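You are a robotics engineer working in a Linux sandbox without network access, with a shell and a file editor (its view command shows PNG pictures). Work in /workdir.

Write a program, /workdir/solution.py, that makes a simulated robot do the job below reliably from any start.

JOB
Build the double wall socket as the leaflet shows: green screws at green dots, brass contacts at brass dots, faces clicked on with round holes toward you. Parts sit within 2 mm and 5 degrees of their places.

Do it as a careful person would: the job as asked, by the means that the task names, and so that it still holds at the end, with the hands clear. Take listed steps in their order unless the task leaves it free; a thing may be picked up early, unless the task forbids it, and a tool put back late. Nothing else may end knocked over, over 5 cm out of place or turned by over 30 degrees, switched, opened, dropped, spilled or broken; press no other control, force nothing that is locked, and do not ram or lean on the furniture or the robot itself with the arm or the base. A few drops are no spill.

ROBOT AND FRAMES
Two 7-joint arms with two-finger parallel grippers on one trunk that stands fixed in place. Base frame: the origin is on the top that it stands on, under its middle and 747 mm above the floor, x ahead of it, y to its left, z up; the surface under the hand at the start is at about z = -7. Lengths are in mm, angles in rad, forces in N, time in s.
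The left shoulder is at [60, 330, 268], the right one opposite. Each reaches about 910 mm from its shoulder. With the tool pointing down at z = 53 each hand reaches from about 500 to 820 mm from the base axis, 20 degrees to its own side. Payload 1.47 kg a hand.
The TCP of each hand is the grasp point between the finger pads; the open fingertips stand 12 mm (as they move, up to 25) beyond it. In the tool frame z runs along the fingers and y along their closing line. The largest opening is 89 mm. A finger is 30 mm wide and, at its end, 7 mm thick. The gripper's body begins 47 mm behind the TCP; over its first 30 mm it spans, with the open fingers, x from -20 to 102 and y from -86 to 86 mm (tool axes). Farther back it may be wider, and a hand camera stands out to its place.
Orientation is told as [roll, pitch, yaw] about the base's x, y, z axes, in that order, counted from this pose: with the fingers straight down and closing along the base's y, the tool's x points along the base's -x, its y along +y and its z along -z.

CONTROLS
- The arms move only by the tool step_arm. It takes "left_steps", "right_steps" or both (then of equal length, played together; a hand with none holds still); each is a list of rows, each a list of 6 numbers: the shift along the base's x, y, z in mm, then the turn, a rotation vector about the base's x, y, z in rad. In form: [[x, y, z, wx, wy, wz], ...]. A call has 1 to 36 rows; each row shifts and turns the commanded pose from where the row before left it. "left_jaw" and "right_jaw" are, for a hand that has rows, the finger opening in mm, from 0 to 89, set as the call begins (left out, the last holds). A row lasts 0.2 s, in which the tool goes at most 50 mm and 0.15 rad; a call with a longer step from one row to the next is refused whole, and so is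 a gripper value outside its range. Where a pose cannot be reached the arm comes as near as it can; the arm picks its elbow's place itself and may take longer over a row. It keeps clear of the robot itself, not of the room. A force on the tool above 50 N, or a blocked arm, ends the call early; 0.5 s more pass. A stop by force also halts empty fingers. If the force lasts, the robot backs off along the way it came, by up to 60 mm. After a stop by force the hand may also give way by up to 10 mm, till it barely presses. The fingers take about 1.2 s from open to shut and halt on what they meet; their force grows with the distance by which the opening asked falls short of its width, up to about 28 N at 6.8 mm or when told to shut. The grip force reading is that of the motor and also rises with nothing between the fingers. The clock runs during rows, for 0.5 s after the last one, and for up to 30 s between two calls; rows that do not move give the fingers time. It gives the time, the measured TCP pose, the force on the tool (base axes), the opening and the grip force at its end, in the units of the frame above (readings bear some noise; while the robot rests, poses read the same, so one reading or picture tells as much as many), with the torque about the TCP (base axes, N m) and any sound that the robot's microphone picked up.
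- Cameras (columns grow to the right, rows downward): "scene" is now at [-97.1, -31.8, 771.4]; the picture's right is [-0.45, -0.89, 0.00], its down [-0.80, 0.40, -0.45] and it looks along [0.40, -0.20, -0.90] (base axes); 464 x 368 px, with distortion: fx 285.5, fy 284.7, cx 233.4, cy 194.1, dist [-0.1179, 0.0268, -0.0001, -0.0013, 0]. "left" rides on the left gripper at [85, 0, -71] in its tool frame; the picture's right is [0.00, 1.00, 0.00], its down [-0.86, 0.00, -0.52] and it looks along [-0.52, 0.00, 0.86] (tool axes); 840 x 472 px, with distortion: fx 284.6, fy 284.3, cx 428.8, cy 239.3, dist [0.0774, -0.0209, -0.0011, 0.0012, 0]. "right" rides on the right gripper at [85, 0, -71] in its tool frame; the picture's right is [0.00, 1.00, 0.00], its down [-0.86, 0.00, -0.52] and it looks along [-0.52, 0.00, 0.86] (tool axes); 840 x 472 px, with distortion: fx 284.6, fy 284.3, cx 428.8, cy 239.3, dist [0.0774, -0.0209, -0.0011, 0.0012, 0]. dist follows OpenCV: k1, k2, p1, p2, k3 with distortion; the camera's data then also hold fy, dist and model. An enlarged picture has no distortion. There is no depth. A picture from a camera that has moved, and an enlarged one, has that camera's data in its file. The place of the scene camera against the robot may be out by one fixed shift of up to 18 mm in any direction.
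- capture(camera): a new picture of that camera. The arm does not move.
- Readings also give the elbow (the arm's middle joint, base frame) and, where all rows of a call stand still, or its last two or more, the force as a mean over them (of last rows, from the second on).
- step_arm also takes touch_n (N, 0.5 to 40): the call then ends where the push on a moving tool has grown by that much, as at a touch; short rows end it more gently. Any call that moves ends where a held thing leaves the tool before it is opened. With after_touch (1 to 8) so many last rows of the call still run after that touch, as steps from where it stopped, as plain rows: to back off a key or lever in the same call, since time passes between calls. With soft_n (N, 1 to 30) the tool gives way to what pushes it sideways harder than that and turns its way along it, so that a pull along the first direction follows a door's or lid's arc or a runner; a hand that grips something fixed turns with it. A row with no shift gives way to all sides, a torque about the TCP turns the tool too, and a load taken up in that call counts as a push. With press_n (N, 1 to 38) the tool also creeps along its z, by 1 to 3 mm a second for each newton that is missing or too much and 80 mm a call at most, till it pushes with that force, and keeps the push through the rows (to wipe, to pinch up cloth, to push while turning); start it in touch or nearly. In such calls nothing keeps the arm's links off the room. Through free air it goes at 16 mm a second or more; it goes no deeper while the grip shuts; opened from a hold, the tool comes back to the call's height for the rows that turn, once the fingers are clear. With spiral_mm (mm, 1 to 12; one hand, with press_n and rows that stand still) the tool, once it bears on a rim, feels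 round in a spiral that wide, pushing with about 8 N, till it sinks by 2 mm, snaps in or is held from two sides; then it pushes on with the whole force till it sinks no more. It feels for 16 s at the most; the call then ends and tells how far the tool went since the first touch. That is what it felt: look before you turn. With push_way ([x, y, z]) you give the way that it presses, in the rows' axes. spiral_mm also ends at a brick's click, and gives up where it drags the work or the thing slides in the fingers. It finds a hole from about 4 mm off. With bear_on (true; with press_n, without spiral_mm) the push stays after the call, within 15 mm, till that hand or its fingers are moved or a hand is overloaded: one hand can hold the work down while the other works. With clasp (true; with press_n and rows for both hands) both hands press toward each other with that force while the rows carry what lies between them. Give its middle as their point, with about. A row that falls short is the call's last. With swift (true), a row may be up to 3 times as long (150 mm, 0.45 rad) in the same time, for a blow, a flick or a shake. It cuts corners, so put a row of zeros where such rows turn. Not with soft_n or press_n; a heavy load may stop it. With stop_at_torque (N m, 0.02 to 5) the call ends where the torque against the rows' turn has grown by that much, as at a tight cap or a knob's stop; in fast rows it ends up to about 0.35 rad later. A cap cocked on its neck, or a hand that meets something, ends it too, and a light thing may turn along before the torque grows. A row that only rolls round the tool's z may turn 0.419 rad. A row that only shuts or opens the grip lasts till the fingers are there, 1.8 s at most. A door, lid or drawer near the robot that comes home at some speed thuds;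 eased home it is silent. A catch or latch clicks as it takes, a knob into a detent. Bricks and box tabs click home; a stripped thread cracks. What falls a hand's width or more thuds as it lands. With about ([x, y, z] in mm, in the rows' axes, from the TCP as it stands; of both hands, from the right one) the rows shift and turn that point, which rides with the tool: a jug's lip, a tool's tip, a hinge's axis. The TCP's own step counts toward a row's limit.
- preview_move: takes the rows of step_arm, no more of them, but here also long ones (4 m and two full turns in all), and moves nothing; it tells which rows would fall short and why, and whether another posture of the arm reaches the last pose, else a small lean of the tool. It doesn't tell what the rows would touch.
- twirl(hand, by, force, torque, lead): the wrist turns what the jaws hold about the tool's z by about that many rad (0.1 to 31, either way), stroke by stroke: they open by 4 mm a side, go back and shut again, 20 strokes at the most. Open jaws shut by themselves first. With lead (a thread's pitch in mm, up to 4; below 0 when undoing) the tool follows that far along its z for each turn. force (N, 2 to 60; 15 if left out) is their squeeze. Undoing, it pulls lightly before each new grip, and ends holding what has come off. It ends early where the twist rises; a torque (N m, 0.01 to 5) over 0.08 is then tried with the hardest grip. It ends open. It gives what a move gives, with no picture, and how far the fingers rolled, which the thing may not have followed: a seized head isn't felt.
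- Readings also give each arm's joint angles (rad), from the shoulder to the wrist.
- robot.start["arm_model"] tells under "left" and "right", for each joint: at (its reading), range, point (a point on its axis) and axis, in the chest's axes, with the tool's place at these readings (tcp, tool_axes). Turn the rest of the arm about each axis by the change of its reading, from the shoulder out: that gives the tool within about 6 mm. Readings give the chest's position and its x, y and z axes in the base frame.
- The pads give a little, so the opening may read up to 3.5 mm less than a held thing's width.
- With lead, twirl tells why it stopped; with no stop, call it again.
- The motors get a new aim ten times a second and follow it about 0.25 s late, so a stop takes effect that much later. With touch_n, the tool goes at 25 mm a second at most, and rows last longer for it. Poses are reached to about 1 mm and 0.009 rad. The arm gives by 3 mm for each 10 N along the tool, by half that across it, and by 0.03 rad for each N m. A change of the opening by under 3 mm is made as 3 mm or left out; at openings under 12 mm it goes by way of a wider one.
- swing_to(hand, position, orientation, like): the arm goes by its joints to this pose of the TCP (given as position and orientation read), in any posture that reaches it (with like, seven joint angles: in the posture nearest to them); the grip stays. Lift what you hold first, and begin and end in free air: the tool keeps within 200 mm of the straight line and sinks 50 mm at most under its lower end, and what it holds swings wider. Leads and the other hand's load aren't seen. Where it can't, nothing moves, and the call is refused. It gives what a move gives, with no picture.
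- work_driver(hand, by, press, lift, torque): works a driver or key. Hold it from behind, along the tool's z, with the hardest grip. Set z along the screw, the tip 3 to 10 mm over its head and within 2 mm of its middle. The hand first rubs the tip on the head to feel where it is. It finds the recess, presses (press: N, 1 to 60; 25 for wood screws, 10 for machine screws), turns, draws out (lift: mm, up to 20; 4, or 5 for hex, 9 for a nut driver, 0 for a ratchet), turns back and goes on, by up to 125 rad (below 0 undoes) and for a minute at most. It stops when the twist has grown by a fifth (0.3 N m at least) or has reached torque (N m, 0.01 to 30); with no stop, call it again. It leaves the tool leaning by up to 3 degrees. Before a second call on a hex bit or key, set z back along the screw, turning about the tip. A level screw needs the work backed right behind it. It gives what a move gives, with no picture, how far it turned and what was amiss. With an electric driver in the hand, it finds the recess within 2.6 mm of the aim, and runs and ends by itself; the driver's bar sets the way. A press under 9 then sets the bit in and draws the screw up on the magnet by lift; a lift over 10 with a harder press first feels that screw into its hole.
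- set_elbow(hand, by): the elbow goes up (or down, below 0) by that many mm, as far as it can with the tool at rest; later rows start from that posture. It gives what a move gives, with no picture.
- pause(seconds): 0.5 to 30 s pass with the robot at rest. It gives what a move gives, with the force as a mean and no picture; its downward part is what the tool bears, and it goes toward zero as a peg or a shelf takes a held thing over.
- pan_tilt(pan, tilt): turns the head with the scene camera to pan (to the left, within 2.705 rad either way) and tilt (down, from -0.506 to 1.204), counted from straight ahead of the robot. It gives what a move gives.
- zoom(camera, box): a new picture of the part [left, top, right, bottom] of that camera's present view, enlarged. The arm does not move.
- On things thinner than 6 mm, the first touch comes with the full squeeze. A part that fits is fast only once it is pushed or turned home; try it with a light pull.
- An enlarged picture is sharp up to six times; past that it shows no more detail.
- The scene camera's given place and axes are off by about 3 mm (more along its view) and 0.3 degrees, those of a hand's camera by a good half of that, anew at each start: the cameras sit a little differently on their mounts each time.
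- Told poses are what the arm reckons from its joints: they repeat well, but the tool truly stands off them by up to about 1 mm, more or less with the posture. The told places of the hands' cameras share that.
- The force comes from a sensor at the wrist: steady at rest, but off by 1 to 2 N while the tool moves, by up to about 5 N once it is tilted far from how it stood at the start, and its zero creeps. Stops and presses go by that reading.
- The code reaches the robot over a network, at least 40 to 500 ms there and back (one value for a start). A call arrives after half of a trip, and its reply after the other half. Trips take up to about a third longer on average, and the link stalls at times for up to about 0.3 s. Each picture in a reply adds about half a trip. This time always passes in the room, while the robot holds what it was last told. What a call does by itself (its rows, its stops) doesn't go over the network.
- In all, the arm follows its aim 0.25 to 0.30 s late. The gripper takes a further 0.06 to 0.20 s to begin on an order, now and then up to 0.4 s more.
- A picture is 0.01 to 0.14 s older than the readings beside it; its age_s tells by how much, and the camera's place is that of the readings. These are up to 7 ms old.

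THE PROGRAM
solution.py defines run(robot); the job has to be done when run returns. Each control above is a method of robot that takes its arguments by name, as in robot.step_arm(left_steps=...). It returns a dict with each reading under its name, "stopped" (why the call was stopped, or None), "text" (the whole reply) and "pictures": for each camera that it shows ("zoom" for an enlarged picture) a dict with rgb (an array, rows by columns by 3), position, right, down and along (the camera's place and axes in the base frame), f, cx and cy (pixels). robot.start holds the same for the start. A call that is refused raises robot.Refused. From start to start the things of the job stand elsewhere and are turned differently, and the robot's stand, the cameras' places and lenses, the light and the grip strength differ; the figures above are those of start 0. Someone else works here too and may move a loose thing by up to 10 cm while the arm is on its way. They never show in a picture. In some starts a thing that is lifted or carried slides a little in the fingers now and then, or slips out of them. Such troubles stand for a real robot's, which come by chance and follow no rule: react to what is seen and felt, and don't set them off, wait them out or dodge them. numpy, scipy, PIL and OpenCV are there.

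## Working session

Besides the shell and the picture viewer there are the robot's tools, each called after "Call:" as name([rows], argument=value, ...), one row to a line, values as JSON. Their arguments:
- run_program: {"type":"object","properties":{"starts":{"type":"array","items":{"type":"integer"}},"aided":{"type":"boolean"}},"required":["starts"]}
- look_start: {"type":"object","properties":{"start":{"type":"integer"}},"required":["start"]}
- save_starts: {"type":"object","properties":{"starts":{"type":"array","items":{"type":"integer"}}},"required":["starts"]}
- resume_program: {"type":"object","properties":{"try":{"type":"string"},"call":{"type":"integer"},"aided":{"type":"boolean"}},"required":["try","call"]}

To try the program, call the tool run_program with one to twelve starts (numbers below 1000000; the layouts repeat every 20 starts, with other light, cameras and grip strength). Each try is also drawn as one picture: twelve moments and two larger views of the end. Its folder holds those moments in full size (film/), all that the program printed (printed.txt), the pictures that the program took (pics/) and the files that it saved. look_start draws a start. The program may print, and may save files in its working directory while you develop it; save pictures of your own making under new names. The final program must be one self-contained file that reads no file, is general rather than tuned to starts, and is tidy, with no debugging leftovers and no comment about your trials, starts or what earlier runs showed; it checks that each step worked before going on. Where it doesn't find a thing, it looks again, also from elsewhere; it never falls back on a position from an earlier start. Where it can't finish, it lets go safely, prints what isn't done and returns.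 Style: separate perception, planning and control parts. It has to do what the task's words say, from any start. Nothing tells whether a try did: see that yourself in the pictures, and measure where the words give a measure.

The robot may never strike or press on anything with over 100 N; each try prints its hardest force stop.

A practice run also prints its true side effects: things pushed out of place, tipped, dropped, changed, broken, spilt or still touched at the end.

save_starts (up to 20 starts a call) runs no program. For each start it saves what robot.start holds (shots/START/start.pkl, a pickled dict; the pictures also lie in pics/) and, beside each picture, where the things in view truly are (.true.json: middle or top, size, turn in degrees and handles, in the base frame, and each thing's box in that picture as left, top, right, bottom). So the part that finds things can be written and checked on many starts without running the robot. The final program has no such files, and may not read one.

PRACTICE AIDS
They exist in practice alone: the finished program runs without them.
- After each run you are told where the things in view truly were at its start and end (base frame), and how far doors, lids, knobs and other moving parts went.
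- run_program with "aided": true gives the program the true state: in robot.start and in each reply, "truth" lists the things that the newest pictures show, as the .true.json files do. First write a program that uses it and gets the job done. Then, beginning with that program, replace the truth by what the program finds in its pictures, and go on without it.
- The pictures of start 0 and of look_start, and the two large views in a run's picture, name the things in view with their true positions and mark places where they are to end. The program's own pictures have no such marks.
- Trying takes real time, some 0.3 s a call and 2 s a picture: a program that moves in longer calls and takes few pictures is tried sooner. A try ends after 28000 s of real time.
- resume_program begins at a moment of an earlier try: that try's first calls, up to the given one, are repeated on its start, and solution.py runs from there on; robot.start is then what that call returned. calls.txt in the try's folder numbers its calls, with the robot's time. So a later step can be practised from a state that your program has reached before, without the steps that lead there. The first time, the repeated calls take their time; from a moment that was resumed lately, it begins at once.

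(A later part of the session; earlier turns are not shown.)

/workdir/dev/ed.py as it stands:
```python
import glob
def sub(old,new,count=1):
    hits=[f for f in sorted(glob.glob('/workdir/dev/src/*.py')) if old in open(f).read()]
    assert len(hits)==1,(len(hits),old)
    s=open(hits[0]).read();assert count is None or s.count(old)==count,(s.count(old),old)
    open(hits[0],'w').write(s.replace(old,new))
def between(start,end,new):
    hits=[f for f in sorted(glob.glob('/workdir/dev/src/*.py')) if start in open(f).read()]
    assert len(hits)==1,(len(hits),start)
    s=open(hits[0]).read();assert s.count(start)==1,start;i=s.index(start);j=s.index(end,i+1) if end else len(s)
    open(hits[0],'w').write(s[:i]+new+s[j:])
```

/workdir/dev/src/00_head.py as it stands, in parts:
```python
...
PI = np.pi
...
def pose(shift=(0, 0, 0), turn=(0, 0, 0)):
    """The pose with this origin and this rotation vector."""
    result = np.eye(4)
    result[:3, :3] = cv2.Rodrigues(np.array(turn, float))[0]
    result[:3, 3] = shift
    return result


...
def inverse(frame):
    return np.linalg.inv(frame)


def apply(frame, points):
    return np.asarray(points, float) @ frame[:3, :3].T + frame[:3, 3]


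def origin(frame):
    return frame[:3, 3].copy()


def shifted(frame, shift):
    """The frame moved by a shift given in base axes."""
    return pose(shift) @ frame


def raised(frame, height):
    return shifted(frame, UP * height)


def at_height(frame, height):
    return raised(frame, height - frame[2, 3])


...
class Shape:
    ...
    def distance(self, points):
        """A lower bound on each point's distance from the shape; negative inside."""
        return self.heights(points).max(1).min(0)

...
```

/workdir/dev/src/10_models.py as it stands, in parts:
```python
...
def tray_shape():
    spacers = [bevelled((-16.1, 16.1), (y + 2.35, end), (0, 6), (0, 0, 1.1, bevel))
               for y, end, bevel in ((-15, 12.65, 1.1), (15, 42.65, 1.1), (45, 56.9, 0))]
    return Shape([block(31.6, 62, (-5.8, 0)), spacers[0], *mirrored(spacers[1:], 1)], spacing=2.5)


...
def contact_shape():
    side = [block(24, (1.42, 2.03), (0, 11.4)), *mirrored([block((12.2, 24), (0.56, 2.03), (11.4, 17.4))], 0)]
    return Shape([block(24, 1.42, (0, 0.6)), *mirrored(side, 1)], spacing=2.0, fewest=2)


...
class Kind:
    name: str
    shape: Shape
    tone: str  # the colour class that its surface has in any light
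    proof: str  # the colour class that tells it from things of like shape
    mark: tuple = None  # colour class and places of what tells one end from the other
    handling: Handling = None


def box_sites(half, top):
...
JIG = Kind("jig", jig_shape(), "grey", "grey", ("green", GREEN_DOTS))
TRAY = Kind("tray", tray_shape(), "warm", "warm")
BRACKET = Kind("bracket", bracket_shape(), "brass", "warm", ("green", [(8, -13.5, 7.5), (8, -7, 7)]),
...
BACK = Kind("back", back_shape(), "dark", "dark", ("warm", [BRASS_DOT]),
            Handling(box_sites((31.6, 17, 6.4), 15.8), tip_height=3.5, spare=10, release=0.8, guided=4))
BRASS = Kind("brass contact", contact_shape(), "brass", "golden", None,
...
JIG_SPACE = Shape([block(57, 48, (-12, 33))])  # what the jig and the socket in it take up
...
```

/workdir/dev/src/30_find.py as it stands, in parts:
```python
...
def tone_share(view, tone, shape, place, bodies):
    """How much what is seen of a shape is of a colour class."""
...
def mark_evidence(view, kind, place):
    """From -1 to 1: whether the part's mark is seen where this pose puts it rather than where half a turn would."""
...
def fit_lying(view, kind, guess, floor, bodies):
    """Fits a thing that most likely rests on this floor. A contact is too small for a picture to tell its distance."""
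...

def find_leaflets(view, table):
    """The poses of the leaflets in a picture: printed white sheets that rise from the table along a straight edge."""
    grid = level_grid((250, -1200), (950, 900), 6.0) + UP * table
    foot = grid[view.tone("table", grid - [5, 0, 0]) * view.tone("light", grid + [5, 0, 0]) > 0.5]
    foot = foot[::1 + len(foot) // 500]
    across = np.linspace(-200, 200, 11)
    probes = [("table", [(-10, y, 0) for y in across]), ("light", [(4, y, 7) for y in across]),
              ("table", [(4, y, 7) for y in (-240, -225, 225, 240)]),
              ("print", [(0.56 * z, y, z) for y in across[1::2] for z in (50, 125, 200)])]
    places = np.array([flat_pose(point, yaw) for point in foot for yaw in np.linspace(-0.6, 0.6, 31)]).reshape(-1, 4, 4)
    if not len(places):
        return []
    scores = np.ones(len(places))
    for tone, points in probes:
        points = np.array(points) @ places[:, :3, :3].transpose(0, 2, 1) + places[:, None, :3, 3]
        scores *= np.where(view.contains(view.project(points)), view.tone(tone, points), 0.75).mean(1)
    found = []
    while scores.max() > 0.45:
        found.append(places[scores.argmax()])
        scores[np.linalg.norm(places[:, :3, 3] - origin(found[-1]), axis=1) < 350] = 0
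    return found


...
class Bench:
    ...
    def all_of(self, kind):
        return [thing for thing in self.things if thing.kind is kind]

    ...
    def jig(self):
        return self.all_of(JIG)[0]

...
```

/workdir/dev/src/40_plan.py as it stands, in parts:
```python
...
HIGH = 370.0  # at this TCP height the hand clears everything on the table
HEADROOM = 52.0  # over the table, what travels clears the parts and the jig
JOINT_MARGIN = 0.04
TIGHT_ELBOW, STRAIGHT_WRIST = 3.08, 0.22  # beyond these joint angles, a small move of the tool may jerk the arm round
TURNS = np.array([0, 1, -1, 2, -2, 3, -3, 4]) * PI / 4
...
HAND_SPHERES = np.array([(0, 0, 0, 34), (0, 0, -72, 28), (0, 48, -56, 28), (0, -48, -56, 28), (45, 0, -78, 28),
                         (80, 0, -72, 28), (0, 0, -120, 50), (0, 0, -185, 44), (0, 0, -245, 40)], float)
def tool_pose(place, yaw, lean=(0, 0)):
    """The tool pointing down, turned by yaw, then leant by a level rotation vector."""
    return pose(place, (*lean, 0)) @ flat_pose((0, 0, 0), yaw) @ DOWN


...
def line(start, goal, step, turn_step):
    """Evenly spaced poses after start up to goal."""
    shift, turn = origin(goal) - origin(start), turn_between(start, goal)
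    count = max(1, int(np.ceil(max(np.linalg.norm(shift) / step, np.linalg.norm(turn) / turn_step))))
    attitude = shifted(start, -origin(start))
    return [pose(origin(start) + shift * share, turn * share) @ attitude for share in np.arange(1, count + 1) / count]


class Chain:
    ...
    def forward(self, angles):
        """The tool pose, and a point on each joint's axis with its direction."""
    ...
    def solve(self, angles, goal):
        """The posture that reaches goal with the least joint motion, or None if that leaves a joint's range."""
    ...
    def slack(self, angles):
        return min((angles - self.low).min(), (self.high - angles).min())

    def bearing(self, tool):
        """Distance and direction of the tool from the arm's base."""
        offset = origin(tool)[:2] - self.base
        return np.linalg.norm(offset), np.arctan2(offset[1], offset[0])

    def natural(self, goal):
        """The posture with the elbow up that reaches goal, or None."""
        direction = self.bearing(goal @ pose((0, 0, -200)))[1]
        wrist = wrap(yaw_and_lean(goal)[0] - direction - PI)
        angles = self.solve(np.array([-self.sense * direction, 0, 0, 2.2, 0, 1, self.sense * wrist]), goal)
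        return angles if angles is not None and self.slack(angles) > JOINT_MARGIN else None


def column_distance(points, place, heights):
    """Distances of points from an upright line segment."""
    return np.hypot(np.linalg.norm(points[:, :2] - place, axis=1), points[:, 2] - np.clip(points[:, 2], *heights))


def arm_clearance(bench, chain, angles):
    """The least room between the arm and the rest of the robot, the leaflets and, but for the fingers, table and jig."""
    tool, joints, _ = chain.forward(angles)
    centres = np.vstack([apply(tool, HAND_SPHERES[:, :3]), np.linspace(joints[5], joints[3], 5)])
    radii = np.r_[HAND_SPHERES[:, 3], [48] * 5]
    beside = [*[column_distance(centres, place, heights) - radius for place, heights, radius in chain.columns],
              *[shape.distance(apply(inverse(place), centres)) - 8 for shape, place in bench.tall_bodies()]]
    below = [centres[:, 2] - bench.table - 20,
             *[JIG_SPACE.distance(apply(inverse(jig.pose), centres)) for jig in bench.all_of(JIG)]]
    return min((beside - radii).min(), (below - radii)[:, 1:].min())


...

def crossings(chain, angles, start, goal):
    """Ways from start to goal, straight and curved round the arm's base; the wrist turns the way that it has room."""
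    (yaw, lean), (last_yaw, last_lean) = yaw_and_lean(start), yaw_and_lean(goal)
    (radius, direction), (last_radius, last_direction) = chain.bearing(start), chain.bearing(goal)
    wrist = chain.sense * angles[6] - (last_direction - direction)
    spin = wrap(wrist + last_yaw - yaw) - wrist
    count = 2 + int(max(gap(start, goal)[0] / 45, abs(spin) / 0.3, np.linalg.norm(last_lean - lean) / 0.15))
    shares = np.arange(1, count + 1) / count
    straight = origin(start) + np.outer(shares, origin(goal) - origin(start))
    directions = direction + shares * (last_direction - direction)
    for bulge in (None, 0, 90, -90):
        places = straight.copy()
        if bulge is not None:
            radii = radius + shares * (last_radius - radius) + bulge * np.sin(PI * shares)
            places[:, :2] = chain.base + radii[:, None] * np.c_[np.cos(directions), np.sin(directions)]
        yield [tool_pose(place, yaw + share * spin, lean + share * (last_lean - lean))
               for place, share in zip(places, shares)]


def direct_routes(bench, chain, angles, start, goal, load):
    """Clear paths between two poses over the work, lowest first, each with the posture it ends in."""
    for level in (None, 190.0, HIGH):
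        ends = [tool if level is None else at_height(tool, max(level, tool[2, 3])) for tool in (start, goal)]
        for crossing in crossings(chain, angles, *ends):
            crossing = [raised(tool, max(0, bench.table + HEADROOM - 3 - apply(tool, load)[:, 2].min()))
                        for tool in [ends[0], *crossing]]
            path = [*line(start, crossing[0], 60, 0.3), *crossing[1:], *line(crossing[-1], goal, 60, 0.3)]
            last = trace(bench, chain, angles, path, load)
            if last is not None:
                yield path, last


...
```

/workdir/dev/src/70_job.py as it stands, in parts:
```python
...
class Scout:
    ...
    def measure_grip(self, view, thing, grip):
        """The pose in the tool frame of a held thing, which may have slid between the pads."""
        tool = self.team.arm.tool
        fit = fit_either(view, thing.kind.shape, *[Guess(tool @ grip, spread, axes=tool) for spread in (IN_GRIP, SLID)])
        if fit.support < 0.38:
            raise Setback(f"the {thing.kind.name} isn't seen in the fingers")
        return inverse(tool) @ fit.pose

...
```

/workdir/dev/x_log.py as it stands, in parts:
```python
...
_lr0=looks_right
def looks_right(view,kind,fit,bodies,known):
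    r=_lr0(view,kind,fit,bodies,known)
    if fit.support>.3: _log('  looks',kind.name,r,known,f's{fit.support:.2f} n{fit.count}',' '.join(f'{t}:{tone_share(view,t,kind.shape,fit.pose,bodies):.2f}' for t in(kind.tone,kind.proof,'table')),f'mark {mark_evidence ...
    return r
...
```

View /workdir/view/a.png

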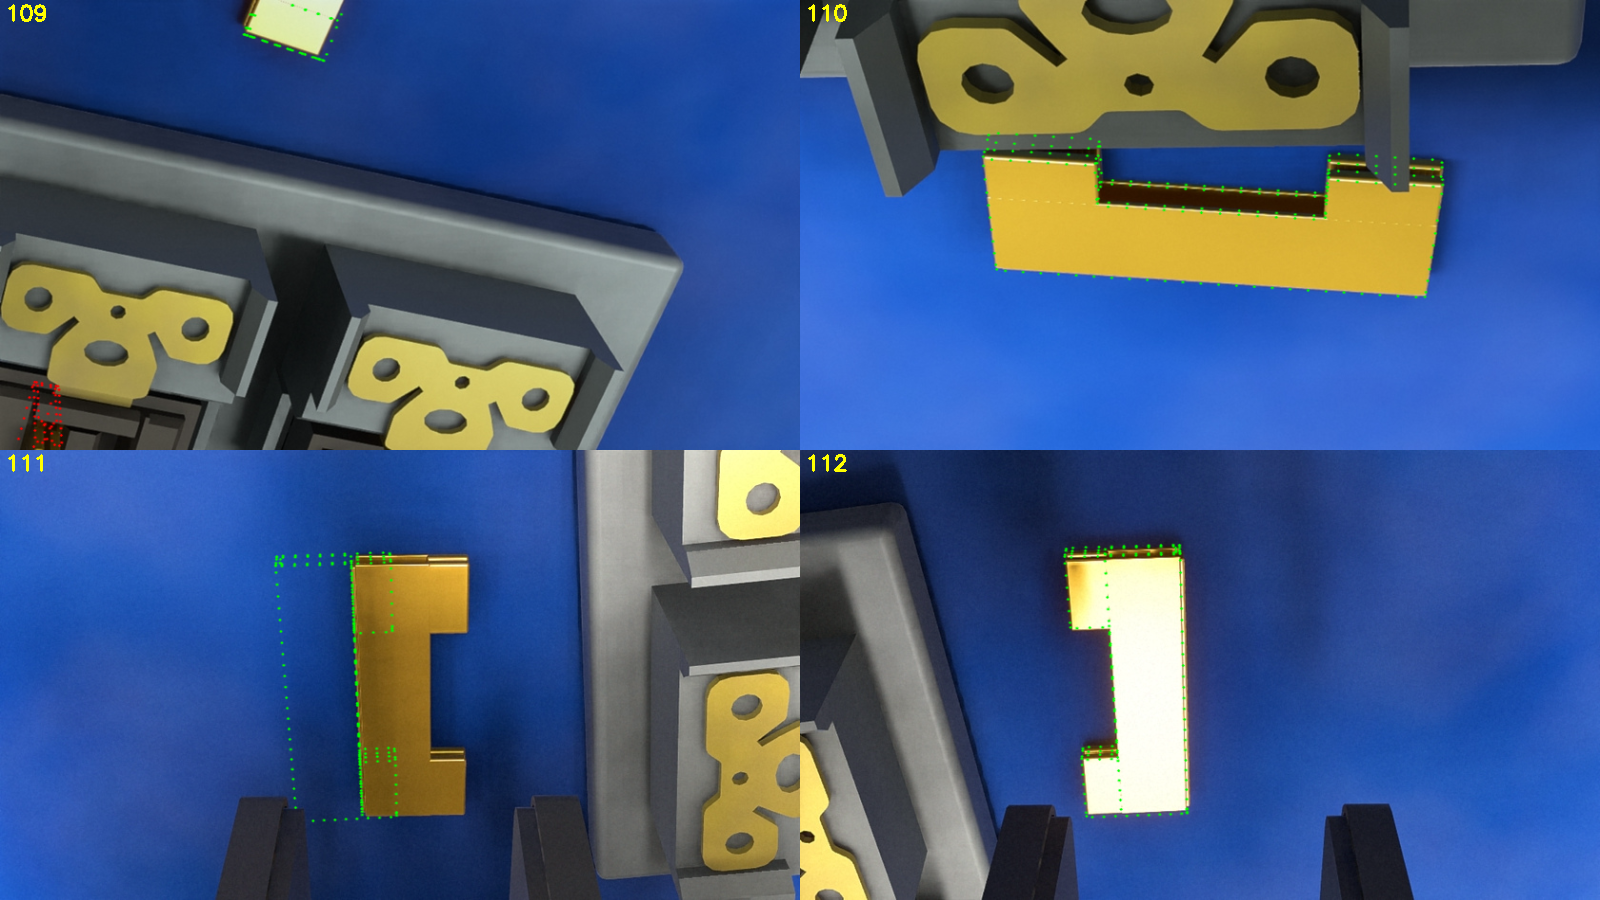

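```bash
cd /workdir/dev; cat > sup.py <<'E'
import re,glob,sys,numpy as np,collections
D=collections.defaultdict(list)
for f in sorted(glob.glob('/workdir/runs/*/log.txt')):
    r=f.split('/')[-2]
    if not any(r.startswith(a) for a in sys.argv[1:]): continue
    fits=[];last=None
    for l in open(f):
        m=re.search(r' fit ([a-z ]+) fit\[.*\] s([\d.]+) n',l)
        if m: fits.append((m.group(1),float(m.group(2))))
        m=re.search(r'<identify ([\d.]+) ([a-z ]+)@',l)
        if m: last=(m.group(2),float(m.group(1)))
        if '<confirm' in l: D['confirm',last[0]].append((last[1],r[-2:]))
        if '<measure_grip' in l: D['grip',fits[-1][0]].append((max(fits[-1][1],fits[-2][1]),r[-2:]))
        if '<misfit' in l: D['seat',fits[-1][0]].append((max(fits[-1][1],fits[-2][1]),r[-2:]))
for k in sorted(D):
    v=sorted(D[k]);print(k,len(v),'med %.2f'%v[len(v)//2][0],' '.join(f'{a:.2f}/{b}' for a,b in v[:5]))
E
python3 sup.py 020 029
```

```text
('confirm', 'back') 45 med 0.67 0.60/83 0.62/93 0.62/96 0.62/78 0.62/69
('confirm', 'bracket') 52 med 0.74 0.65/63 0.66/63 0.66/88 0.67/94 0.67/88
('confirm', 'brass contact') 53 med 0.77 0.51/80 0.60/94 0.61/94 0.61/94 0.69/93
('confirm', 'face') 45 med 0.83 0.74/97 0.75/83 0.78/69 0.78/71 0.78/96
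('confirm', 'tinned contact') 46 med 0.78 0.62/96 0.68/81 0.69/82 0.71/94 0.72/82
('confirm', 'wall plate') 30 med 0.91 0.76/82 0.79/78 0.81/83 0.82/88 0.82/67
('grip', 'back') 43 med 0.60 0.42/96 0.42/96 0.46/94 0.47/94 0.49/82
('grip', 'bracket') 46 med 0.60 0.49/96 0.51/94 0.51/96 0.52/69 0.52/94
('grip', 'brass contact') 89 med 0.66 0.54/69 0.55/82 0.57/69 0.57/82 0.57/94
('grip', 'face') 45 med 0.75 0.68/69 0.68/78 0.69/83 0.70/71 0.71/64
('grip', 'wall plate') 37 med 0.79 0.63/63 0.70/83 0.74/63 0.76/78 0.77/66
('seat', 'back') 36 med 0.65 0.51/94 0.52/96 0.53/96 0.54/78 0.54/94
('seat', 'bracket') 38 med 0.70 0.63/82 0.65/69 0.66/62 0.66/94 0.66/96
('seat', 'brass contact') 69 med 0.78 0.67/96 0.68/82 0.68/96 0.70/69 0.72/69
('seat', 'face') 31 med 0.80 0.72/96 0.73/78 0.75/83 0.76/62 0.76/69
('seat', 'wall plate') 14 med 0.84 0.80/78 0.81/66 0.82/82 0.82/93 0.83/62
```

```bash
cd /workdir/runs; for k in back bracket face "brass contact" "tinned contact" "wall plate" tray jig; do echo "== $k"; grep -h "looks $k True False" 020_*/log.txt 029_*/log.txt | sed 's/.*looks//' | sed -E 's/.* s0/0/' | sort | head -3 | tr '\n' ';'; echo; grep -h "looks $k False False" 020_*/log.txt 029_*/log.txt | sed -E 's/.* s0/0/' | awk '{split($4,a,":"); if (a[2]>0.5 && $7>0.2 && substr($2,2)+0>60) print}' | sort -r | head -3 | tr '\n' ';'; echo; done
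```

```text
== back
0.54 n757 dark:0.91 dark:0.91 table:0.09 mark 1.00;0.56 n750 dark:0.93 dark:0.93 table:0.07 mark 1.00;0.56 n762 dark:0.93 dark:0.93 table:0.07 mark 1.00;

== bracket
0.59 n409 brass:0.86 warm:0.82 table:0.03 mark 0.50;0.59 n425 brass:0.79 warm:0.74 table:0.05 mark 0.49;0.60 n399 brass:0.83 warm:0.77 table:0.04 mark 0.50;

== face
0.69 n457 light:0.91 light:0.91 table:0.00 mark 1.00;0.72 n391 light:0.83 light:0.83 table:0.00 mark 1.00;0.72 n426 light:0.77 light:0.77 table:0.00 mark 1.00;
0.49 n352 light:0.99 light:0.99 table:0.00 mark 0.50;
== brass contact
0.62 n196 brass:1.00 golden:0.92 table:0.00 mark 0.50;0.62 n232 brass:1.00 golden:0.88 table:0.00 mark 0.50;0.63 n196 brass:1.00 golden:0.92 table:0.00 mark 0.50;

== tinned contact
0.64 n198 plain:0.55 silver:0.63 table:0.00 mark 0.50;0.65 n164 plain:0.99 silver:0.91 table:0.00 mark 0.50;0.65 n182 plain:0.96 silver:0.72 table:0.00 mark 0.50;

== wall plate
0.71 n421 light:0.93 light:0.93 table:0.00 mark 0.50;0.76 n421 light:0.91 light:0.91 table:0.00 mark 0.50;0.80 n385 light:0.97 light:0.97 table:0.00 mark 0.50;

== tray
0.43 n567 warm:0.78 warm:0.78 table:0.00 mark 0.50;0.44 n567 warm:0.88 warm:0.88 table:0.00 mark 0.50;0.44 n575 warm:0.90 warm:0.90 table:0.00 mark 0.50;

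== jig
0.62 n900 grey:1.00 grey:1.00 table:0.00 mark 1.00;0.63 n900 grey:1.00 grey:1.00 table:0.00 mark 1.00;0.63 n900 grey:1.00 grey:1.00 table:0.00 mark 1.00;
```

```bash
cd /workdir/dev; cp -r src /workdir/dev/src_029; python3 - <<'E'
from ed import *
# --- perception
sub('''    handling: Handling = None
''','''    handling: Handling = None
    clarity: float = 1.0  # how well its lines show in a picture
''')
sub('TRAY = Kind("tray", tray_shape(), "warm", "warm")','TRAY = Kind("tray", tray_shape(), "warm", "warm", clarity=0.72)')
sub("spare=10, release=0.8, guided=4))","spare=10, release=0.8, guided=4), clarity=0.8)")
sub("(0.56, 2.03), (11.4, 17.4))","(0.56, 2.03), (11.25, 17.4))")
between("def looks_right(","def find_leaflets(",'''def likeness(view, kind, fit, bodies, known):
    """How much of a picture a fit explains; zero unless outline, colour and mark are those of this kind.

    Less is asked of a thing that is known to lie there.
    """
    tone, least_share, least_mark = (kind.tone, 0.25, -0.2) if known else (kind.proof, 0.5, 0.2)
    if fit.support < 0.5 * kind.clarity or fit.count < 60 or mark_evidence(view, kind, fit.pose) < least_mark:
        return 0.0
    share = tone_share(view, tone, kind.shape, fit.pose, bodies)
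    return (share > least_share) * (0.5 + share) * (fit.support - 0.3 * kind.clarity) * fit.count ** 0.5


def recognise(view, kind, guesses, floor, bodies, known):
    """The fit of a thing of this kind that explains most of what is seen about these guesses, or None."""
    fits = [fit_lying(view, kind, guess, floor, bodies) for guess in guesses]
    merits = [likeness(view, kind, fit, bodies, known) for fit in fits]
    return fits[np.argmax(merits)] if max(merits) > 0 else None


''')
sub("if fit.support < 0.38:","if fit.support < 0.38 * thing.kind.clarity:",2)

# --- planning
sub('''JOINT_MARGIN = 0.04
''','')
sub('''        angles = self.solve(np.array([-self.sense * direction, 0, 0, 2.2, 0, 1, self.sense * wrist]), goal)
        return angles if angles is not None and self.slack(angles) > JOINT_MARGIN else None
''','''        return self.solve(np.array([-self.sense * direction, 0, 0, 2.2, 0, 1, self.sense * wrist]), goal)
''')
between("def arm_clearance(","def crossings(",'''def clearances(bench, chain, angles):
    """The arm's room to the rest of the robot, to the leaflets, to table and jig (but for the fingers), and in its joints."""
    tool, joints, _ = chain.forward(angles)
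    centres = np.vstack([apply(tool, HAND_SPHERES[:, :3]), np.linspace(joints[5], joints[3], 5)])
    radii = np.r_[HAND_SPHERES[:, 3], [48] * 5]
    robot = [column_distance(centres, place, heights) - radius for place, heights, radius in chain.columns]
    below = [centres[:, 2] - bench.table - 20,
             *[JIG_SPACE.distance(apply(inverse(jig.pose), centres)) for jig in bench.all_of(JIG)]]
    play = min(TIGHT_ELBOW - angles[3], angles[5] - STRAIGHT_WRIST, chain.slack(angles) - 0.04)
    return np.array([(robot - radii).min(), (bench.tall_distance(centres) - radii).min() - 8, (below - radii)[:, 1:].min(),
                     180 * play])


def load_clearances(bench, chain, points):
    """The room that the fingers and what they hold have to the robot's feet, to the leaflets and over the work."""
    feet = min(column_distance(points, place, (0, 300)).min() for place in (chain.base, chain.base * [1, -1], (0, 0)))
    return np.array([feet - 60, bench.tall_distance(points).min() - 8, points[:, 2].min() - bench.table - HEADROOM + 5])


class Router:
    """Finds clear paths for an arm with its load, which is given as points in the tool frame.

    The robot picks the least joint motion for each step, so a path that is taken backwards retraces its postures.
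    """

    def __init__(self, bench, chain, load):
        self.bench, self.chain, self.load = bench, chain, load

    def room(self, angles):
        points = apply(self.chain.forward(angles)[0], self.load)
        return np.r_[clearances(self.bench, self.chain, angles), load_clearances(self.bench, self.chain, points)]

    def trace(self, angles, path):
        """The posture at the end of a path, or None if the path is more cramped anywhere than where it begins."""
        least = np.minimum(self.room(angles) - 2, 0)
        for tool in path:
            angles = self.chain.solve(angles, tool)
            if angles is None or (self.room(angles) < least).any():
                return None
        return angles

    def direct(self, angles, start, goal):
        """Clear paths between two poses over the work, lowest first, each with the posture it ends in."""
        for level in (None, 190.0, HIGH):
            ends = [tool if level is None else at_height(tool, max(level, tool[2, 3])) for tool in (start, goal)]
            for crossing in crossings(self.chain, angles, *ends):
                crossing = [raised(tool, max(0, self.bench.table + HEADROOM - 3 - apply(tool, self.load)[:, 2].min()))
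                            for tool in [ends[0], *crossing]]
                path = [*line(start, crossing[0], 60, 0.3), *crossing[1:], *line(crossing[-1], goal, 60, 0.3)]
                last = self.trace(angles, path)
                if last is not None:
                    yield path, last

    def winding(self, angles, start, goal, random):
        """Like direct, but after the first the paths begin with a few random steps, which lead out of a cramped place."""
        tree, fresh = [([start], angles)], True
        for _ in range(150):
            path, posture = tree[-1]
            for rest, last in itertools.islice(self.direct(posture, path[-1], goal), int(fresh)):
                yield path + rest, last
            path, posture = tree[random.integers(len(tree))]
            aside = pose(origin(path[-1]) + random.normal((0, 0, 15), 35), random.normal(0, 0.2, 3))
            leg = line(path[-1], aside @ shifted(path[-1], -origin(path[-1])), 20, 0.12)
            posture = self.trace(posture, leg)
            fresh = posture is not None
            if fresh:
                tree.append((path + leg, posture))

    def approaches(self, goal, random):
        """Paths that lead from an open place in front of the arm to goal and end with the elbow up.

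        Each comes with the posture in which it has to begin.
        """
        angles, base = self.chain.natural(goal), self.chain.base
        for share in (0.4, 1.0, 0.4) if angles is not None and (self.room(angles) > -OPTIMISM).all() else ():
            halt = tool_pose((base[0] + 290, share * base[1], 200), 0)
            yaw = self.chain.bearing(halt)[1] + PI + 0.8 * self.chain.sense * angles[6]
            for path, posture in itertools.islice(self.winding(angles, goal, tool_pose(origin(halt), yaw), random), 1):
                yield path[::-1], posture


''')
between("def direct_routes(",None,'')
E
tail -25 src/40_plan.py
```

```text
            halt = tool_pose((base[0] + 290, share * base[1], 200), 0)
            yaw = self.chain.bearing(halt)[1] + PI + 0.8 * self.chain.sense * angles[6]
            for path, posture in itertools.islice(self.winding(angles, goal, tool_pose(origin(halt), yaw), random), 1):
                yield path[::-1], posture


def crossings(chain, angles, start, goal):
    """Ways from start to goal, straight and curved round the arm's base; the wrist turns the way that it has room."""
    (yaw, lean), (last_yaw, last_lean) = yaw_and_lean(start), yaw_and_lean(goal)
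    (radius, direction), (last_radius, last_direction) = chain.bearing(start), chain.bearing(goal)
    wrist = chain.sense * angles[6] - (last_direction - direction)
    spin = wrap(wrist + last_yaw - yaw) - wrist
    count = 2 + int(max(gap(start, goal)[0] / 45, abs(spin) / 0.3, np.linalg.norm(last_lean - lean) / 0.15))
    shares = np.arange(1, count + 1) / count
    straight = origin(start) + np.outer(shares, origin(goal) - origin(start))
    directions = direction + shares * (last_direction - direction)
    for bulge in (None, 0, 90, -90):
        places = straight.copy()
        if bulge is not None:
            radii = radius + shares * (last_radius - radius) + bulge * np.sin(PI * shares)
            places[:, :2] = chain.base + radii[:, None] * np.c_[np.cos(directions), np.sin(directions)]
        yield [tool_pose(place, yaw + share * spin, lean + share * (last_lean - lean))
               for place, share in zip(places, shares)]
```

```bash
cd /workdir/dev; wc -l src/*; cat src/00_head* src/10_models*
```

```text
   204 src/00_head.py
   173 src/10_models.py
   179 src/20_fit.py
   397 src/30_find.py
   201 src/40_plan.py
   202 src/50_grasp.py
   205 src/60_control.py
   438 src/70_job.py
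  1999 total
"""Builds the double wall socket with two arms.

The file has five parts: geometry, part models, perception, planning and control, followed by the job itself.
Lengths are in mm and angles in rad. A pose is a 4 x 4 matrix in the base frame unless its name says otherwise.
"""
import itertools
from contextlib import suppress
from dataclasses import dataclass, field, replace
from functools import cached_property, lru_cache

import cv2
import numpy as np
from scipy.spatial import ConvexHull
from scipy.spatial.transform import Rotation

# ======================================================================================================================
# Geometry
# ======================================================================================================================

PI = np.pi
UP = np.array([0.0, 0.0, 1.0])


def pose(shift=(0, 0, 0), turn=(0, 0, 0)):
    """The pose with this origin and this rotation vector."""
    result = np.eye(4)
    result[:3, :3] = cv2.Rodrigues(np.array(turn, float))[0]
    result[:3, 3] = shift
    return result


def flat_pose(place, yaw):
    return pose(place, (0, 0, yaw))


def frame_of(place, axes):
    """The pose with this origin whose x, y and z axes are, as nearly as can be, the three given."""
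    return pose(place, Rotation.from_matrix(np.array(axes, float).T).as_rotvec())


def inverse(frame):
    return np.linalg.inv(frame)


def apply(frame, points):
    return np.asarray(points, float) @ frame[:3, :3].T + frame[:3, 3]


def origin(frame):
    return frame[:3, 3].copy()


def shifted(frame, shift):
    """The frame moved by a shift given in base axes."""
    return pose(shift) @ frame


def raised(frame, height):
    return shifted(frame, UP * height)


def at_height(frame, height):
    return raised(frame, height - frame[2, 3])


def yaw_of(frame):
    return np.arctan2(frame[1, 0], frame[0, 0])


def tilt_of(frame):
    return np.arccos(np.clip(frame[2, 2], -1, 1))


def turn_between(first, second):
    """The shortest rotation vector, in base axes, from one frame's attitude to another's."""
    return Rotation.from_matrix(second[:3, :3] @ first[:3, :3].T).as_rotvec()


def twist_of(frame):
    """A frame's origin and rotation vector as six numbers."""
    return np.r_[origin(frame), turn_between(np.eye(4), frame)]


def gap(first, second):
    """Distance and angle between two frames."""
    return np.linalg.norm(origin(second) - origin(first)), np.linalg.norm(turn_between(first, second))


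def level_gap(first, second):
    """The distance between points as seen from above."""
    return np.linalg.norm(np.asarray(first)[..., :2] - np.asarray(second)[..., :2], axis=-1)


def wrap(angle):
    return (angle + PI) % (2 * PI) - PI


def unit(vectors):
    vectors = np.asarray(vectors, float)
    return vectors / np.maximum(np.linalg.norm(vectors, axis=-1, keepdims=True), 1e-9)


def block(xs, ys, zs):
    """The corners of a box; a single number stands for the span from minus to plus that number."""
    return np.array(list(itertools.product(*[(-s, s) if np.isscalar(s) else s for s in (xs, ys, zs)])), float)


def prism(outline, axis, span):
    """The corners of a convex outline drawn out along one axis."""
    return np.vstack([np.insert(np.array(outline, float), axis, end, axis=1) for end in span])


def bevelled(xs, ys, zs, bevels):
    """The corners of a box whose top edges at low x, high x, low y and high y are cut back at 45 degrees."""
    layers = [block(xs, ys, [zs[0]])]
    for depth in sorted({0.0, *bevels}):
        cut = np.maximum(np.array(bevels) - depth, 0)
        layers.append(block((xs[0] + cut[0], xs[1] - cut[1]), (ys[0] + cut[2], ys[1] - cut[3]), [zs[1] - depth]))
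    return np.vstack(layers)


def mirrored(items, axis):
    flip = np.where(np.arange(3) == axis, -1.0, 1.0)
    return [*items, *[item * flip for item in items]]


def ring(centre, radii):
    angles = np.linspace(0, 2 * PI, 21)
    return np.array(centre) + np.c_[np.c_[np.cos(angles), np.sin(angles)] * radii, 0 * angles]


def rectangle(centre, half_x, half_y):
    return np.array(centre) + np.array([[1, 1, 0], [-1, 1, 0], [-1, -1, 0], [1, -1, 0], [1, 1, 0]]) * [half_x, half_y, 0]


class Shape:
    """A rigid thing made of convex solids, with lines (prints, holes) on its surface."""

    def __init__(self, solids, marks=(), spacing=2.0, fewest=1):
        self.solids, self.marks = solids, marks
        self.spacing, self.fewest = spacing, fewest  # of the points on each line
        self.corners = np.vstack(solids)
        self.hulls = [ConvexHull(solid) for solid in solids]
        faces = [np.unique(hull.equations.round(5), axis=0) for hull in self.hulls]
        most = max(map(len, faces))
        self.planes = np.array([np.resize(planes, (most, 4)) for planes in faces], np.float32)
        self.middle = (self.corners.min(0) + self.corners.max(0)) / 2
        self.radius = np.linalg.norm(self.corners - self.middle, axis=1).max()

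    def heights(self, points):
        """Signed distances (solid, face, point) of points over the faces."""
        return self.planes[..., :3] @ np.asarray(points, np.float32).T + self.planes[..., 3:]

    def distance(self, points):
        """A lower bound on each point's distance from the shape; negative inside."""
        return self.heights(points).max(1).min(0)

    def hides(self, eye, points):
        """For each point, whether the shape lies between it and the eye (both in the shape's frame)."""
        near, far = self.heights(points) + 0.04, self.heights([eye]) + 0.04
        crossing = near / np.where(near == far, 1e-6, near - far)
        enter = np.where(near > 0, np.where(far > 0, 2, crossing), 0).max(1)
        leave = np.where((near <= 0) & (far > 0), crossing, 1).min(1)
        return (enter < leave).any(0)

    def creases(self):
        for solid, hull in zip(self.solids, self.hulls):
            for face, neighbours in enumerate(hull.neighbors):
                for apex, other in enumerate(neighbours):
                    if face < other and hull.equations[face, :3] @ hull.equations[other, :3] < 0.9:
                        yield solid[np.delete(hull.simplices[face], apex)]

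    def sample(self, segments):
        points, tangents = [np.empty((0, 3))], [np.empty((0, 3))]
        for start, end in segments:
            count = max(self.fewest, round(np.linalg.norm(end - start) / self.spacing))
            points.append(start + np.outer((np.arange(count) + 0.5) / count, end - start))
            tangents.append(np.tile(unit(end - start), (count, 1)))
        return np.vstack(points), np.vstack(tangents)

    @cached_property
    def surface(self):
        """Points spread evenly over the outside, and the normals there."""
        triangles = np.vstack([solid[hull.simplices] for solid, hull in zip(self.solids, self.hulls)])
        normals = np.vstack([hull.equations[:, :3] for hull in self.hulls])
        areas = np.linalg.norm(np.cross(triangles[:, 1] - triangles[:, 0], triangles[:, 2] - triangles[:, 0]), axis=1)
        random = np.random.default_rng(0)
        chosen = random.choice(len(areas), 3000, p=areas / areas.sum())
        points = (triangles[chosen] * random.dirichlet((1, 1, 1), 3000)[..., None]).sum(1)
        outside = self.distance(points + 0.05 * normals[chosen]) > 0
        return points[outside], normals[chosen][outside]

    @cached_property
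    def edges(self):
        """Points and tangents along every line that a camera can see; seams between flush solids are left out."""
        points, tangents = self.sample(self.creases())
        side = unit(np.cross(tangents, [0.31, 0.53, 0.79]))
        inside = np.mean([self.distance(points + 0.1 * (side * np.cos(a) + np.cross(tangents, side) * np.sin(a))) < 0
                          for a in np.arange(24) * PI / 12], axis=0)
        keep = np.flatnonzero((np.abs(inside - 0.5) > 0.06) & (inside < 0.95))
        keep = keep[np.unique(points[keep].round(1), axis=0, return_index=True)[1]]
        printed = self.sample(pair for mark in self.marks for pair in zip(mark, mark[1:]))
        return np.vstack([points[keep], printed[0]]), np.vstack([tangents[keep], printed[1]])

# ======================================================================================================================
# Part models. Each has its origin under its middle and, when built in, the axes of the jig: x along the nests.
# ======================================================================================================================

NESTS = (26.0, -26.0)
TRAY_SLOTS = (45.0, 15.0, -15.0, -45.0)
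GREEN_DOTS = [(8.0, y - 16.82, 0.33) for y in NESTS]
BRASS_DOT = (0.0, 11.28, 15.92)
ROUND_HOLES = [(-23.0, 0.0, 18.56), (7.0, 0.0, 18.56)]


def jig_shape():
    post = prism([(34.52, 0), (34.52, 15.74), (36.43, 18.96), (57.05, 18.96), (57.05, 0)], 1, (-20.56, 20.56))
    ear_guide = prism([(17.14, 18.96), (17.14, 21.24), (19.14, 24.25), (20.56, 24.25), (20.56, 18.96)], 0, (41, 57.05))
    back_guide = prism([(17.65, 0), (17.65, 6.12), (19.62, 9.21), (21.56, 9.21), (21.56, 0)], 0, (18, 34.52))
    pad = block((18, 34.52), (9.05, 17.65), (0, 1.6))
    nest = mirrored([post, *mirrored([ear_guide, back_guide, pad], 1)], 0)
    return Shape([block(65.5, 61.5, (-12, 0)), *[solid + [0, y, 0] for y in NESTS for solid in nest]],
                 [ring(dot, 4.14) for dot in GREEN_DOTS], 2.5)


def tray_shape():
    spacers = [bevelled((-16.1, 16.1), (y + 2.35, end), (0, 6), (0, 0, 1.1, bevel))
               for y, end, bevel in ((-15, 12.65, 1.1), (15, 42.65, 1.1), (45, 56.9, 0))]
    return Shape([block(31.6, 62, (-5.8, 0)), spacers[0], *mirrored(spacers[1:], 1)], spacing=2.5)


def bracket_shape():
    sheet = (19.42, 20.4)
    neck = [(x, side * y) for x, y in [(34.5, 6.6), (35.5, 7.6), (40.2, 7.9), (45.5, 5.1), (50.8, 2.9)] for side in (1, -1)]
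    ear = [(50.8, 2.9), (53, 5.07), (53, 13.6), (52.1, 15.7), (50, 16.6), (45.2, 16.6), (43.1, 15.7), (42.2, 13.6),
           (42.2, 9.3), (49.5, 3)]
    end = [block((32.4, 33.38), 5.82, (0, 20.4)), block((33.38, 34.5), 5.82, sheet), prism(neck, 2, sheet),
           *mirrored([prism(ear, 2, sheet)], 1)]
    tab = [block((3.87, 12.08), (-10.33, -5.82), (0, 0.98)), block((3.87, 12.08), (-11.31, -10.33), (0, 11.26))]
    hexagon = np.array([(np.sin(angle), np.cos(angle)) for angle in np.arange(6) * PI / 3])
    screw_head = prism(hexagon * 3.28 + [8, 6.72], 1, (-14.88, -11.31))
    holes = [ring((41.4, 0, 19.9), (2, 3.1)), *mirrored([ring((47.8, 11.6, 19.9), 1.9)], 1)]
    return Shape([block(32.4, 5.82, (0, 0.98)), *mirrored(end, 0), *tab, screw_head], mirrored(holes, 0))


def back_shape():
    body, rim, b = (0, 12.81), (12.81, 15.82), 1.02
    ends = mirrored([block((24.61, 31.62), 7.71, body), bevelled((24.61, 29.5), (-7.71, 7.71), rim, (b, b, 0, 0))], 0)
    middle = [block(24.61, 7.71, (0, 3.92)), bevelled((-24.61, 24.61), (-3.08, 3.08), (3.92, 15.82), (0, 0, b, b))]
    dotted_side = [block(31.62, (7.71, 17.03), body), bevelled((-29.5, 29.5), (7.71, 14.88), rim, (b, b, b, b))]
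    notched_side = [block(31.62, (-9.55, -7.71), body), bevelled((-29.5, 29.5), (-9.55, -7.71), rim, (0, 0, 0, b)),
                    *[block(xs, (-17.03, -9.55), body) for xs in ((-31.62, 2.81), (13.14, 31.62))],
                    *[bevelled(xs, (-14.88, -9.55), rim, (b, b, b, 0)) for xs in ((-29.5, 2.81), (13.14, 29.5))]]
    return Shape([*ends, *middle, *dotted_side, *notched_side], [ring(BRASS_DOT, 2.06)])


def contact_shape():
    side = [block(24, (1.42, 2.03), (0, 11.4)), *mirrored([block((12.2, 24), (0.56, 2.03), (11.25, 17.4))], 0)]
    return Shape([block(24, 1.42, (0, 0.6)), *mirrored(side, 1)], spacing=2.0, fewest=2)


def face_shape():
    slots = [rectangle(np.add(hole, (10.5, y, 0)), length, 1.1) for hole in ROUND_HOLES
             for y, length in ((6.3, 4.4), (-6.3, 3.5))]
    return Shape([block(31.63, 17.04, (0, 11.86)), bevelled((-29.05, 29.05), (-14.52, 14.52), (11.86, 18.46), [1.03] * 4)],
                 [*slots, *[ring(hole, 2.7) for hole in ROUND_HOLES], rectangle((0, 0, -0.1), 30.1, 15.5)])


def plate_shape():
    sheet = (0, 5.0)
    side = [(end * x, y) for x, y in [(58, 41.39), (58, 55.6), (56.7, 58.7), (53.6, 60)] for end in (1, -1)]
    return Shape([block(29.91, 10.7, sheet), *mirrored([block((29.91, 58), 41.39, sheet)], 0),
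                  *mirrored([prism(side, 2, sheet)], 1)], spacing=3.0)


@dataclass(frozen=True)
class Site:
    """A box on a part, two opposite sides of which the pads can take."""
    centre: tuple
    half: tuple
    axis: int  # the fingers close along this axis of the part


@dataclass(frozen=True)
class Handling:
    """How a part is held and built in."""
    sites: tuple  # where it can be held; it is built in by the first
    tip_height: float  # of the fingertips over its underside
    spare: float  # how much wider than the part the fingers come down
    release: float  # how far over its seat it is let go, unless it touches before
    guided: float  # from this height over its seat it finds its way alone
    slides: tuple = (0,)  # how far from the middle of the first site it may be held


@dataclass(frozen=True, eq=False)
class Kind:
    name: str
    shape: Shape
    tone: str  # the colour class that its surface has in any light
    proof: str  # the colour class that tells it from things of like shape
    mark: tuple = None  # colour class and places of what tells one end from the other
    handling: Handling = None
    clarity: float = 1.0  # how well its lines show in a picture


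def box_sites(half, top):
    """The sites of a box-like part: across it, along it, and from its top to its underside."""
    body = (0, 0, half[2])
    return Site(body, half, 1), Site(body, half, 0), Site((0, 0, top / 2), (*half[:2], top / 2), 2)


BRACKET_SITES = (Site((8, -12.6, 6.7), (3, 2.3, 3), 1), Site((0, 0, 0.5), (30, 5.8, 0.5), 1),
                 *[Site((x, 0, 19.9), (3, 16.6, 0.5), 1) for x in (47.5, -47.5)],
                 *[Site((8, -10.8, 5.6), (4.1, 1.5, 5.6), axis) for axis in (0, 2)],
                 Site((0, 0, 9.7), (33.4, 5.8, 9.7), 0))
PLATE_SITES = (Site((0, 0, 2.5), (29, 10.7, 2.5), 1), *[Site((0, y, 2.5), (29, 9.3, 2.5), 1) for y in (50.7, -50.7)])

JIG = Kind("jig", jig_shape(), "grey", "grey", ("green", GREEN_DOTS))
TRAY = Kind("tray", tray_shape(), "warm", "warm", clarity=0.72)
BRACKET = Kind("bracket", bracket_shape(), "brass", "warm", ("green", [(8, -13.5, 7.5), (8, -7, 7)]),
               Handling(BRACKET_SITES, tip_height=3, spare=16, release=0.6, guided=2.2))
BACK = Kind("back", back_shape(), "dark", "dark", ("warm", [BRASS_DOT]),
            Handling(box_sites((31.6, 17, 6.4), 15.8), tip_height=3.5, spare=10, release=0.8, guided=4), clarity=0.8)
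BRASS = Kind("brass contact", contact_shape(), "brass", "golden", None,
             Handling(box_sites((24, 2, 8.75), 17.5), tip_height=11, spare=12, release=2, guided=7))
TINNED = Kind("tinned contact", BRASS.shape, "plain", "silver", None,
              replace(BRASS.handling, tip_height=13, release=8.6, guided=10))
FACE = Kind("face", face_shape(), "light", "light", ("dark", ROUND_HOLES),
            Handling(box_sites((31.6, 17, 5.9), 18.5), tip_height=3, spare=10, release=-2, guided=3.2, slides=(0, 10, -10)))
PLATE = Kind("wall plate", plate_shape(), "light", "light", None,
             Handling(PLATE_SITES, tip_height=1.5, spare=14, release=2, guided=9.5, slides=(0, 12, -12)))
CONTACTS = (BRASS, TINNED)

# A leaflet leans back on its stand; the origin is the middle of its lower edge.
LEAFLET = Shape([prism([(0, 0), (146, 265), (193, 0)], 1, (-210, 210))])
JIG_SPACE = Shape([block(57, 48, (-12, 33))])  # what the jig and the socket in it take up
WALL = Shape([block((0, 500), 2000, (-100, 1500))])


@dataclass(frozen=True)
class Step:
    kind: Kind
    seat: tuple  # the part's origin in the jig's frame
    guides: tuple  # the kinds of the parts that it has to fit into or over


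# The leaflet's steps, in their order.
STEPS = [*[Step(kind, (0, nest + y, z), guides)
           for kind, y, z, guides in [(BRACKET, 0, 0, (JIG,)), (BACK, 0, 1.5, (JIG, BRACKET)), (BRASS, 5.4, 5.4, (BACK,)),
                                      (TINNED, -5.4, 5.4, (BACK,)), (FACE, 0, 14.65, (BRACKET, BACK))] for nest in NESTS],
         Step(PLATE, (0, 0, 26.5), (FACE,))]
KIT = {JIG: 1, TRAY: 1, PLATE: 1, BRACKET: 2, BACK: 2, FACE: 2, BRASS: 2, TINNED: 2}

FINGER_SKIN = pose((0, 0, 0.5))  # the fingers look this much longer than they feel


def tip_reach(opening):
    """How far the fingertips stand beyond the TCP; they swing on links."""
    return np.sqrt(55.0 ** 2 - (opening / 2 - 8.93) ** 2) - 29.7


def rounded(half_width, top, bottom, radius):
    """The outline of a rectangle with rounded corners."""
    corner = [(half_width - radius * a, radius * b) for a, b in ((1, 0), (0.293, 0.293), (0, 1))]
    return [(side * x, end + way * z) for x, z in corner for side in (1, -1) for end, way in ((top, 1), (bottom, -1))]


@lru_cache(maxsize=64)
def finger_shape(opening, with_links=True):
    """Both fingers in the tool frame."""
    finger = [prism(rounded(14.7, -38.05, -0.85, 2.9), 1, (0, 2.1)), prism(rounded(15.45, -38.1, 0, 2.3), 1, (2.1, 7.1)),
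              block(7.5, (7.1, 14), (-45, -10.8))]
    if with_links:
        finger.append(np.vstack([block(17, (3, 22), [-36]), block(17, (0, 50), [-75])]))
    return Shape(mirrored([solid + [0, opening / 2, tip_reach(opening)] for solid in finger], 1), spacing=1.2)
```

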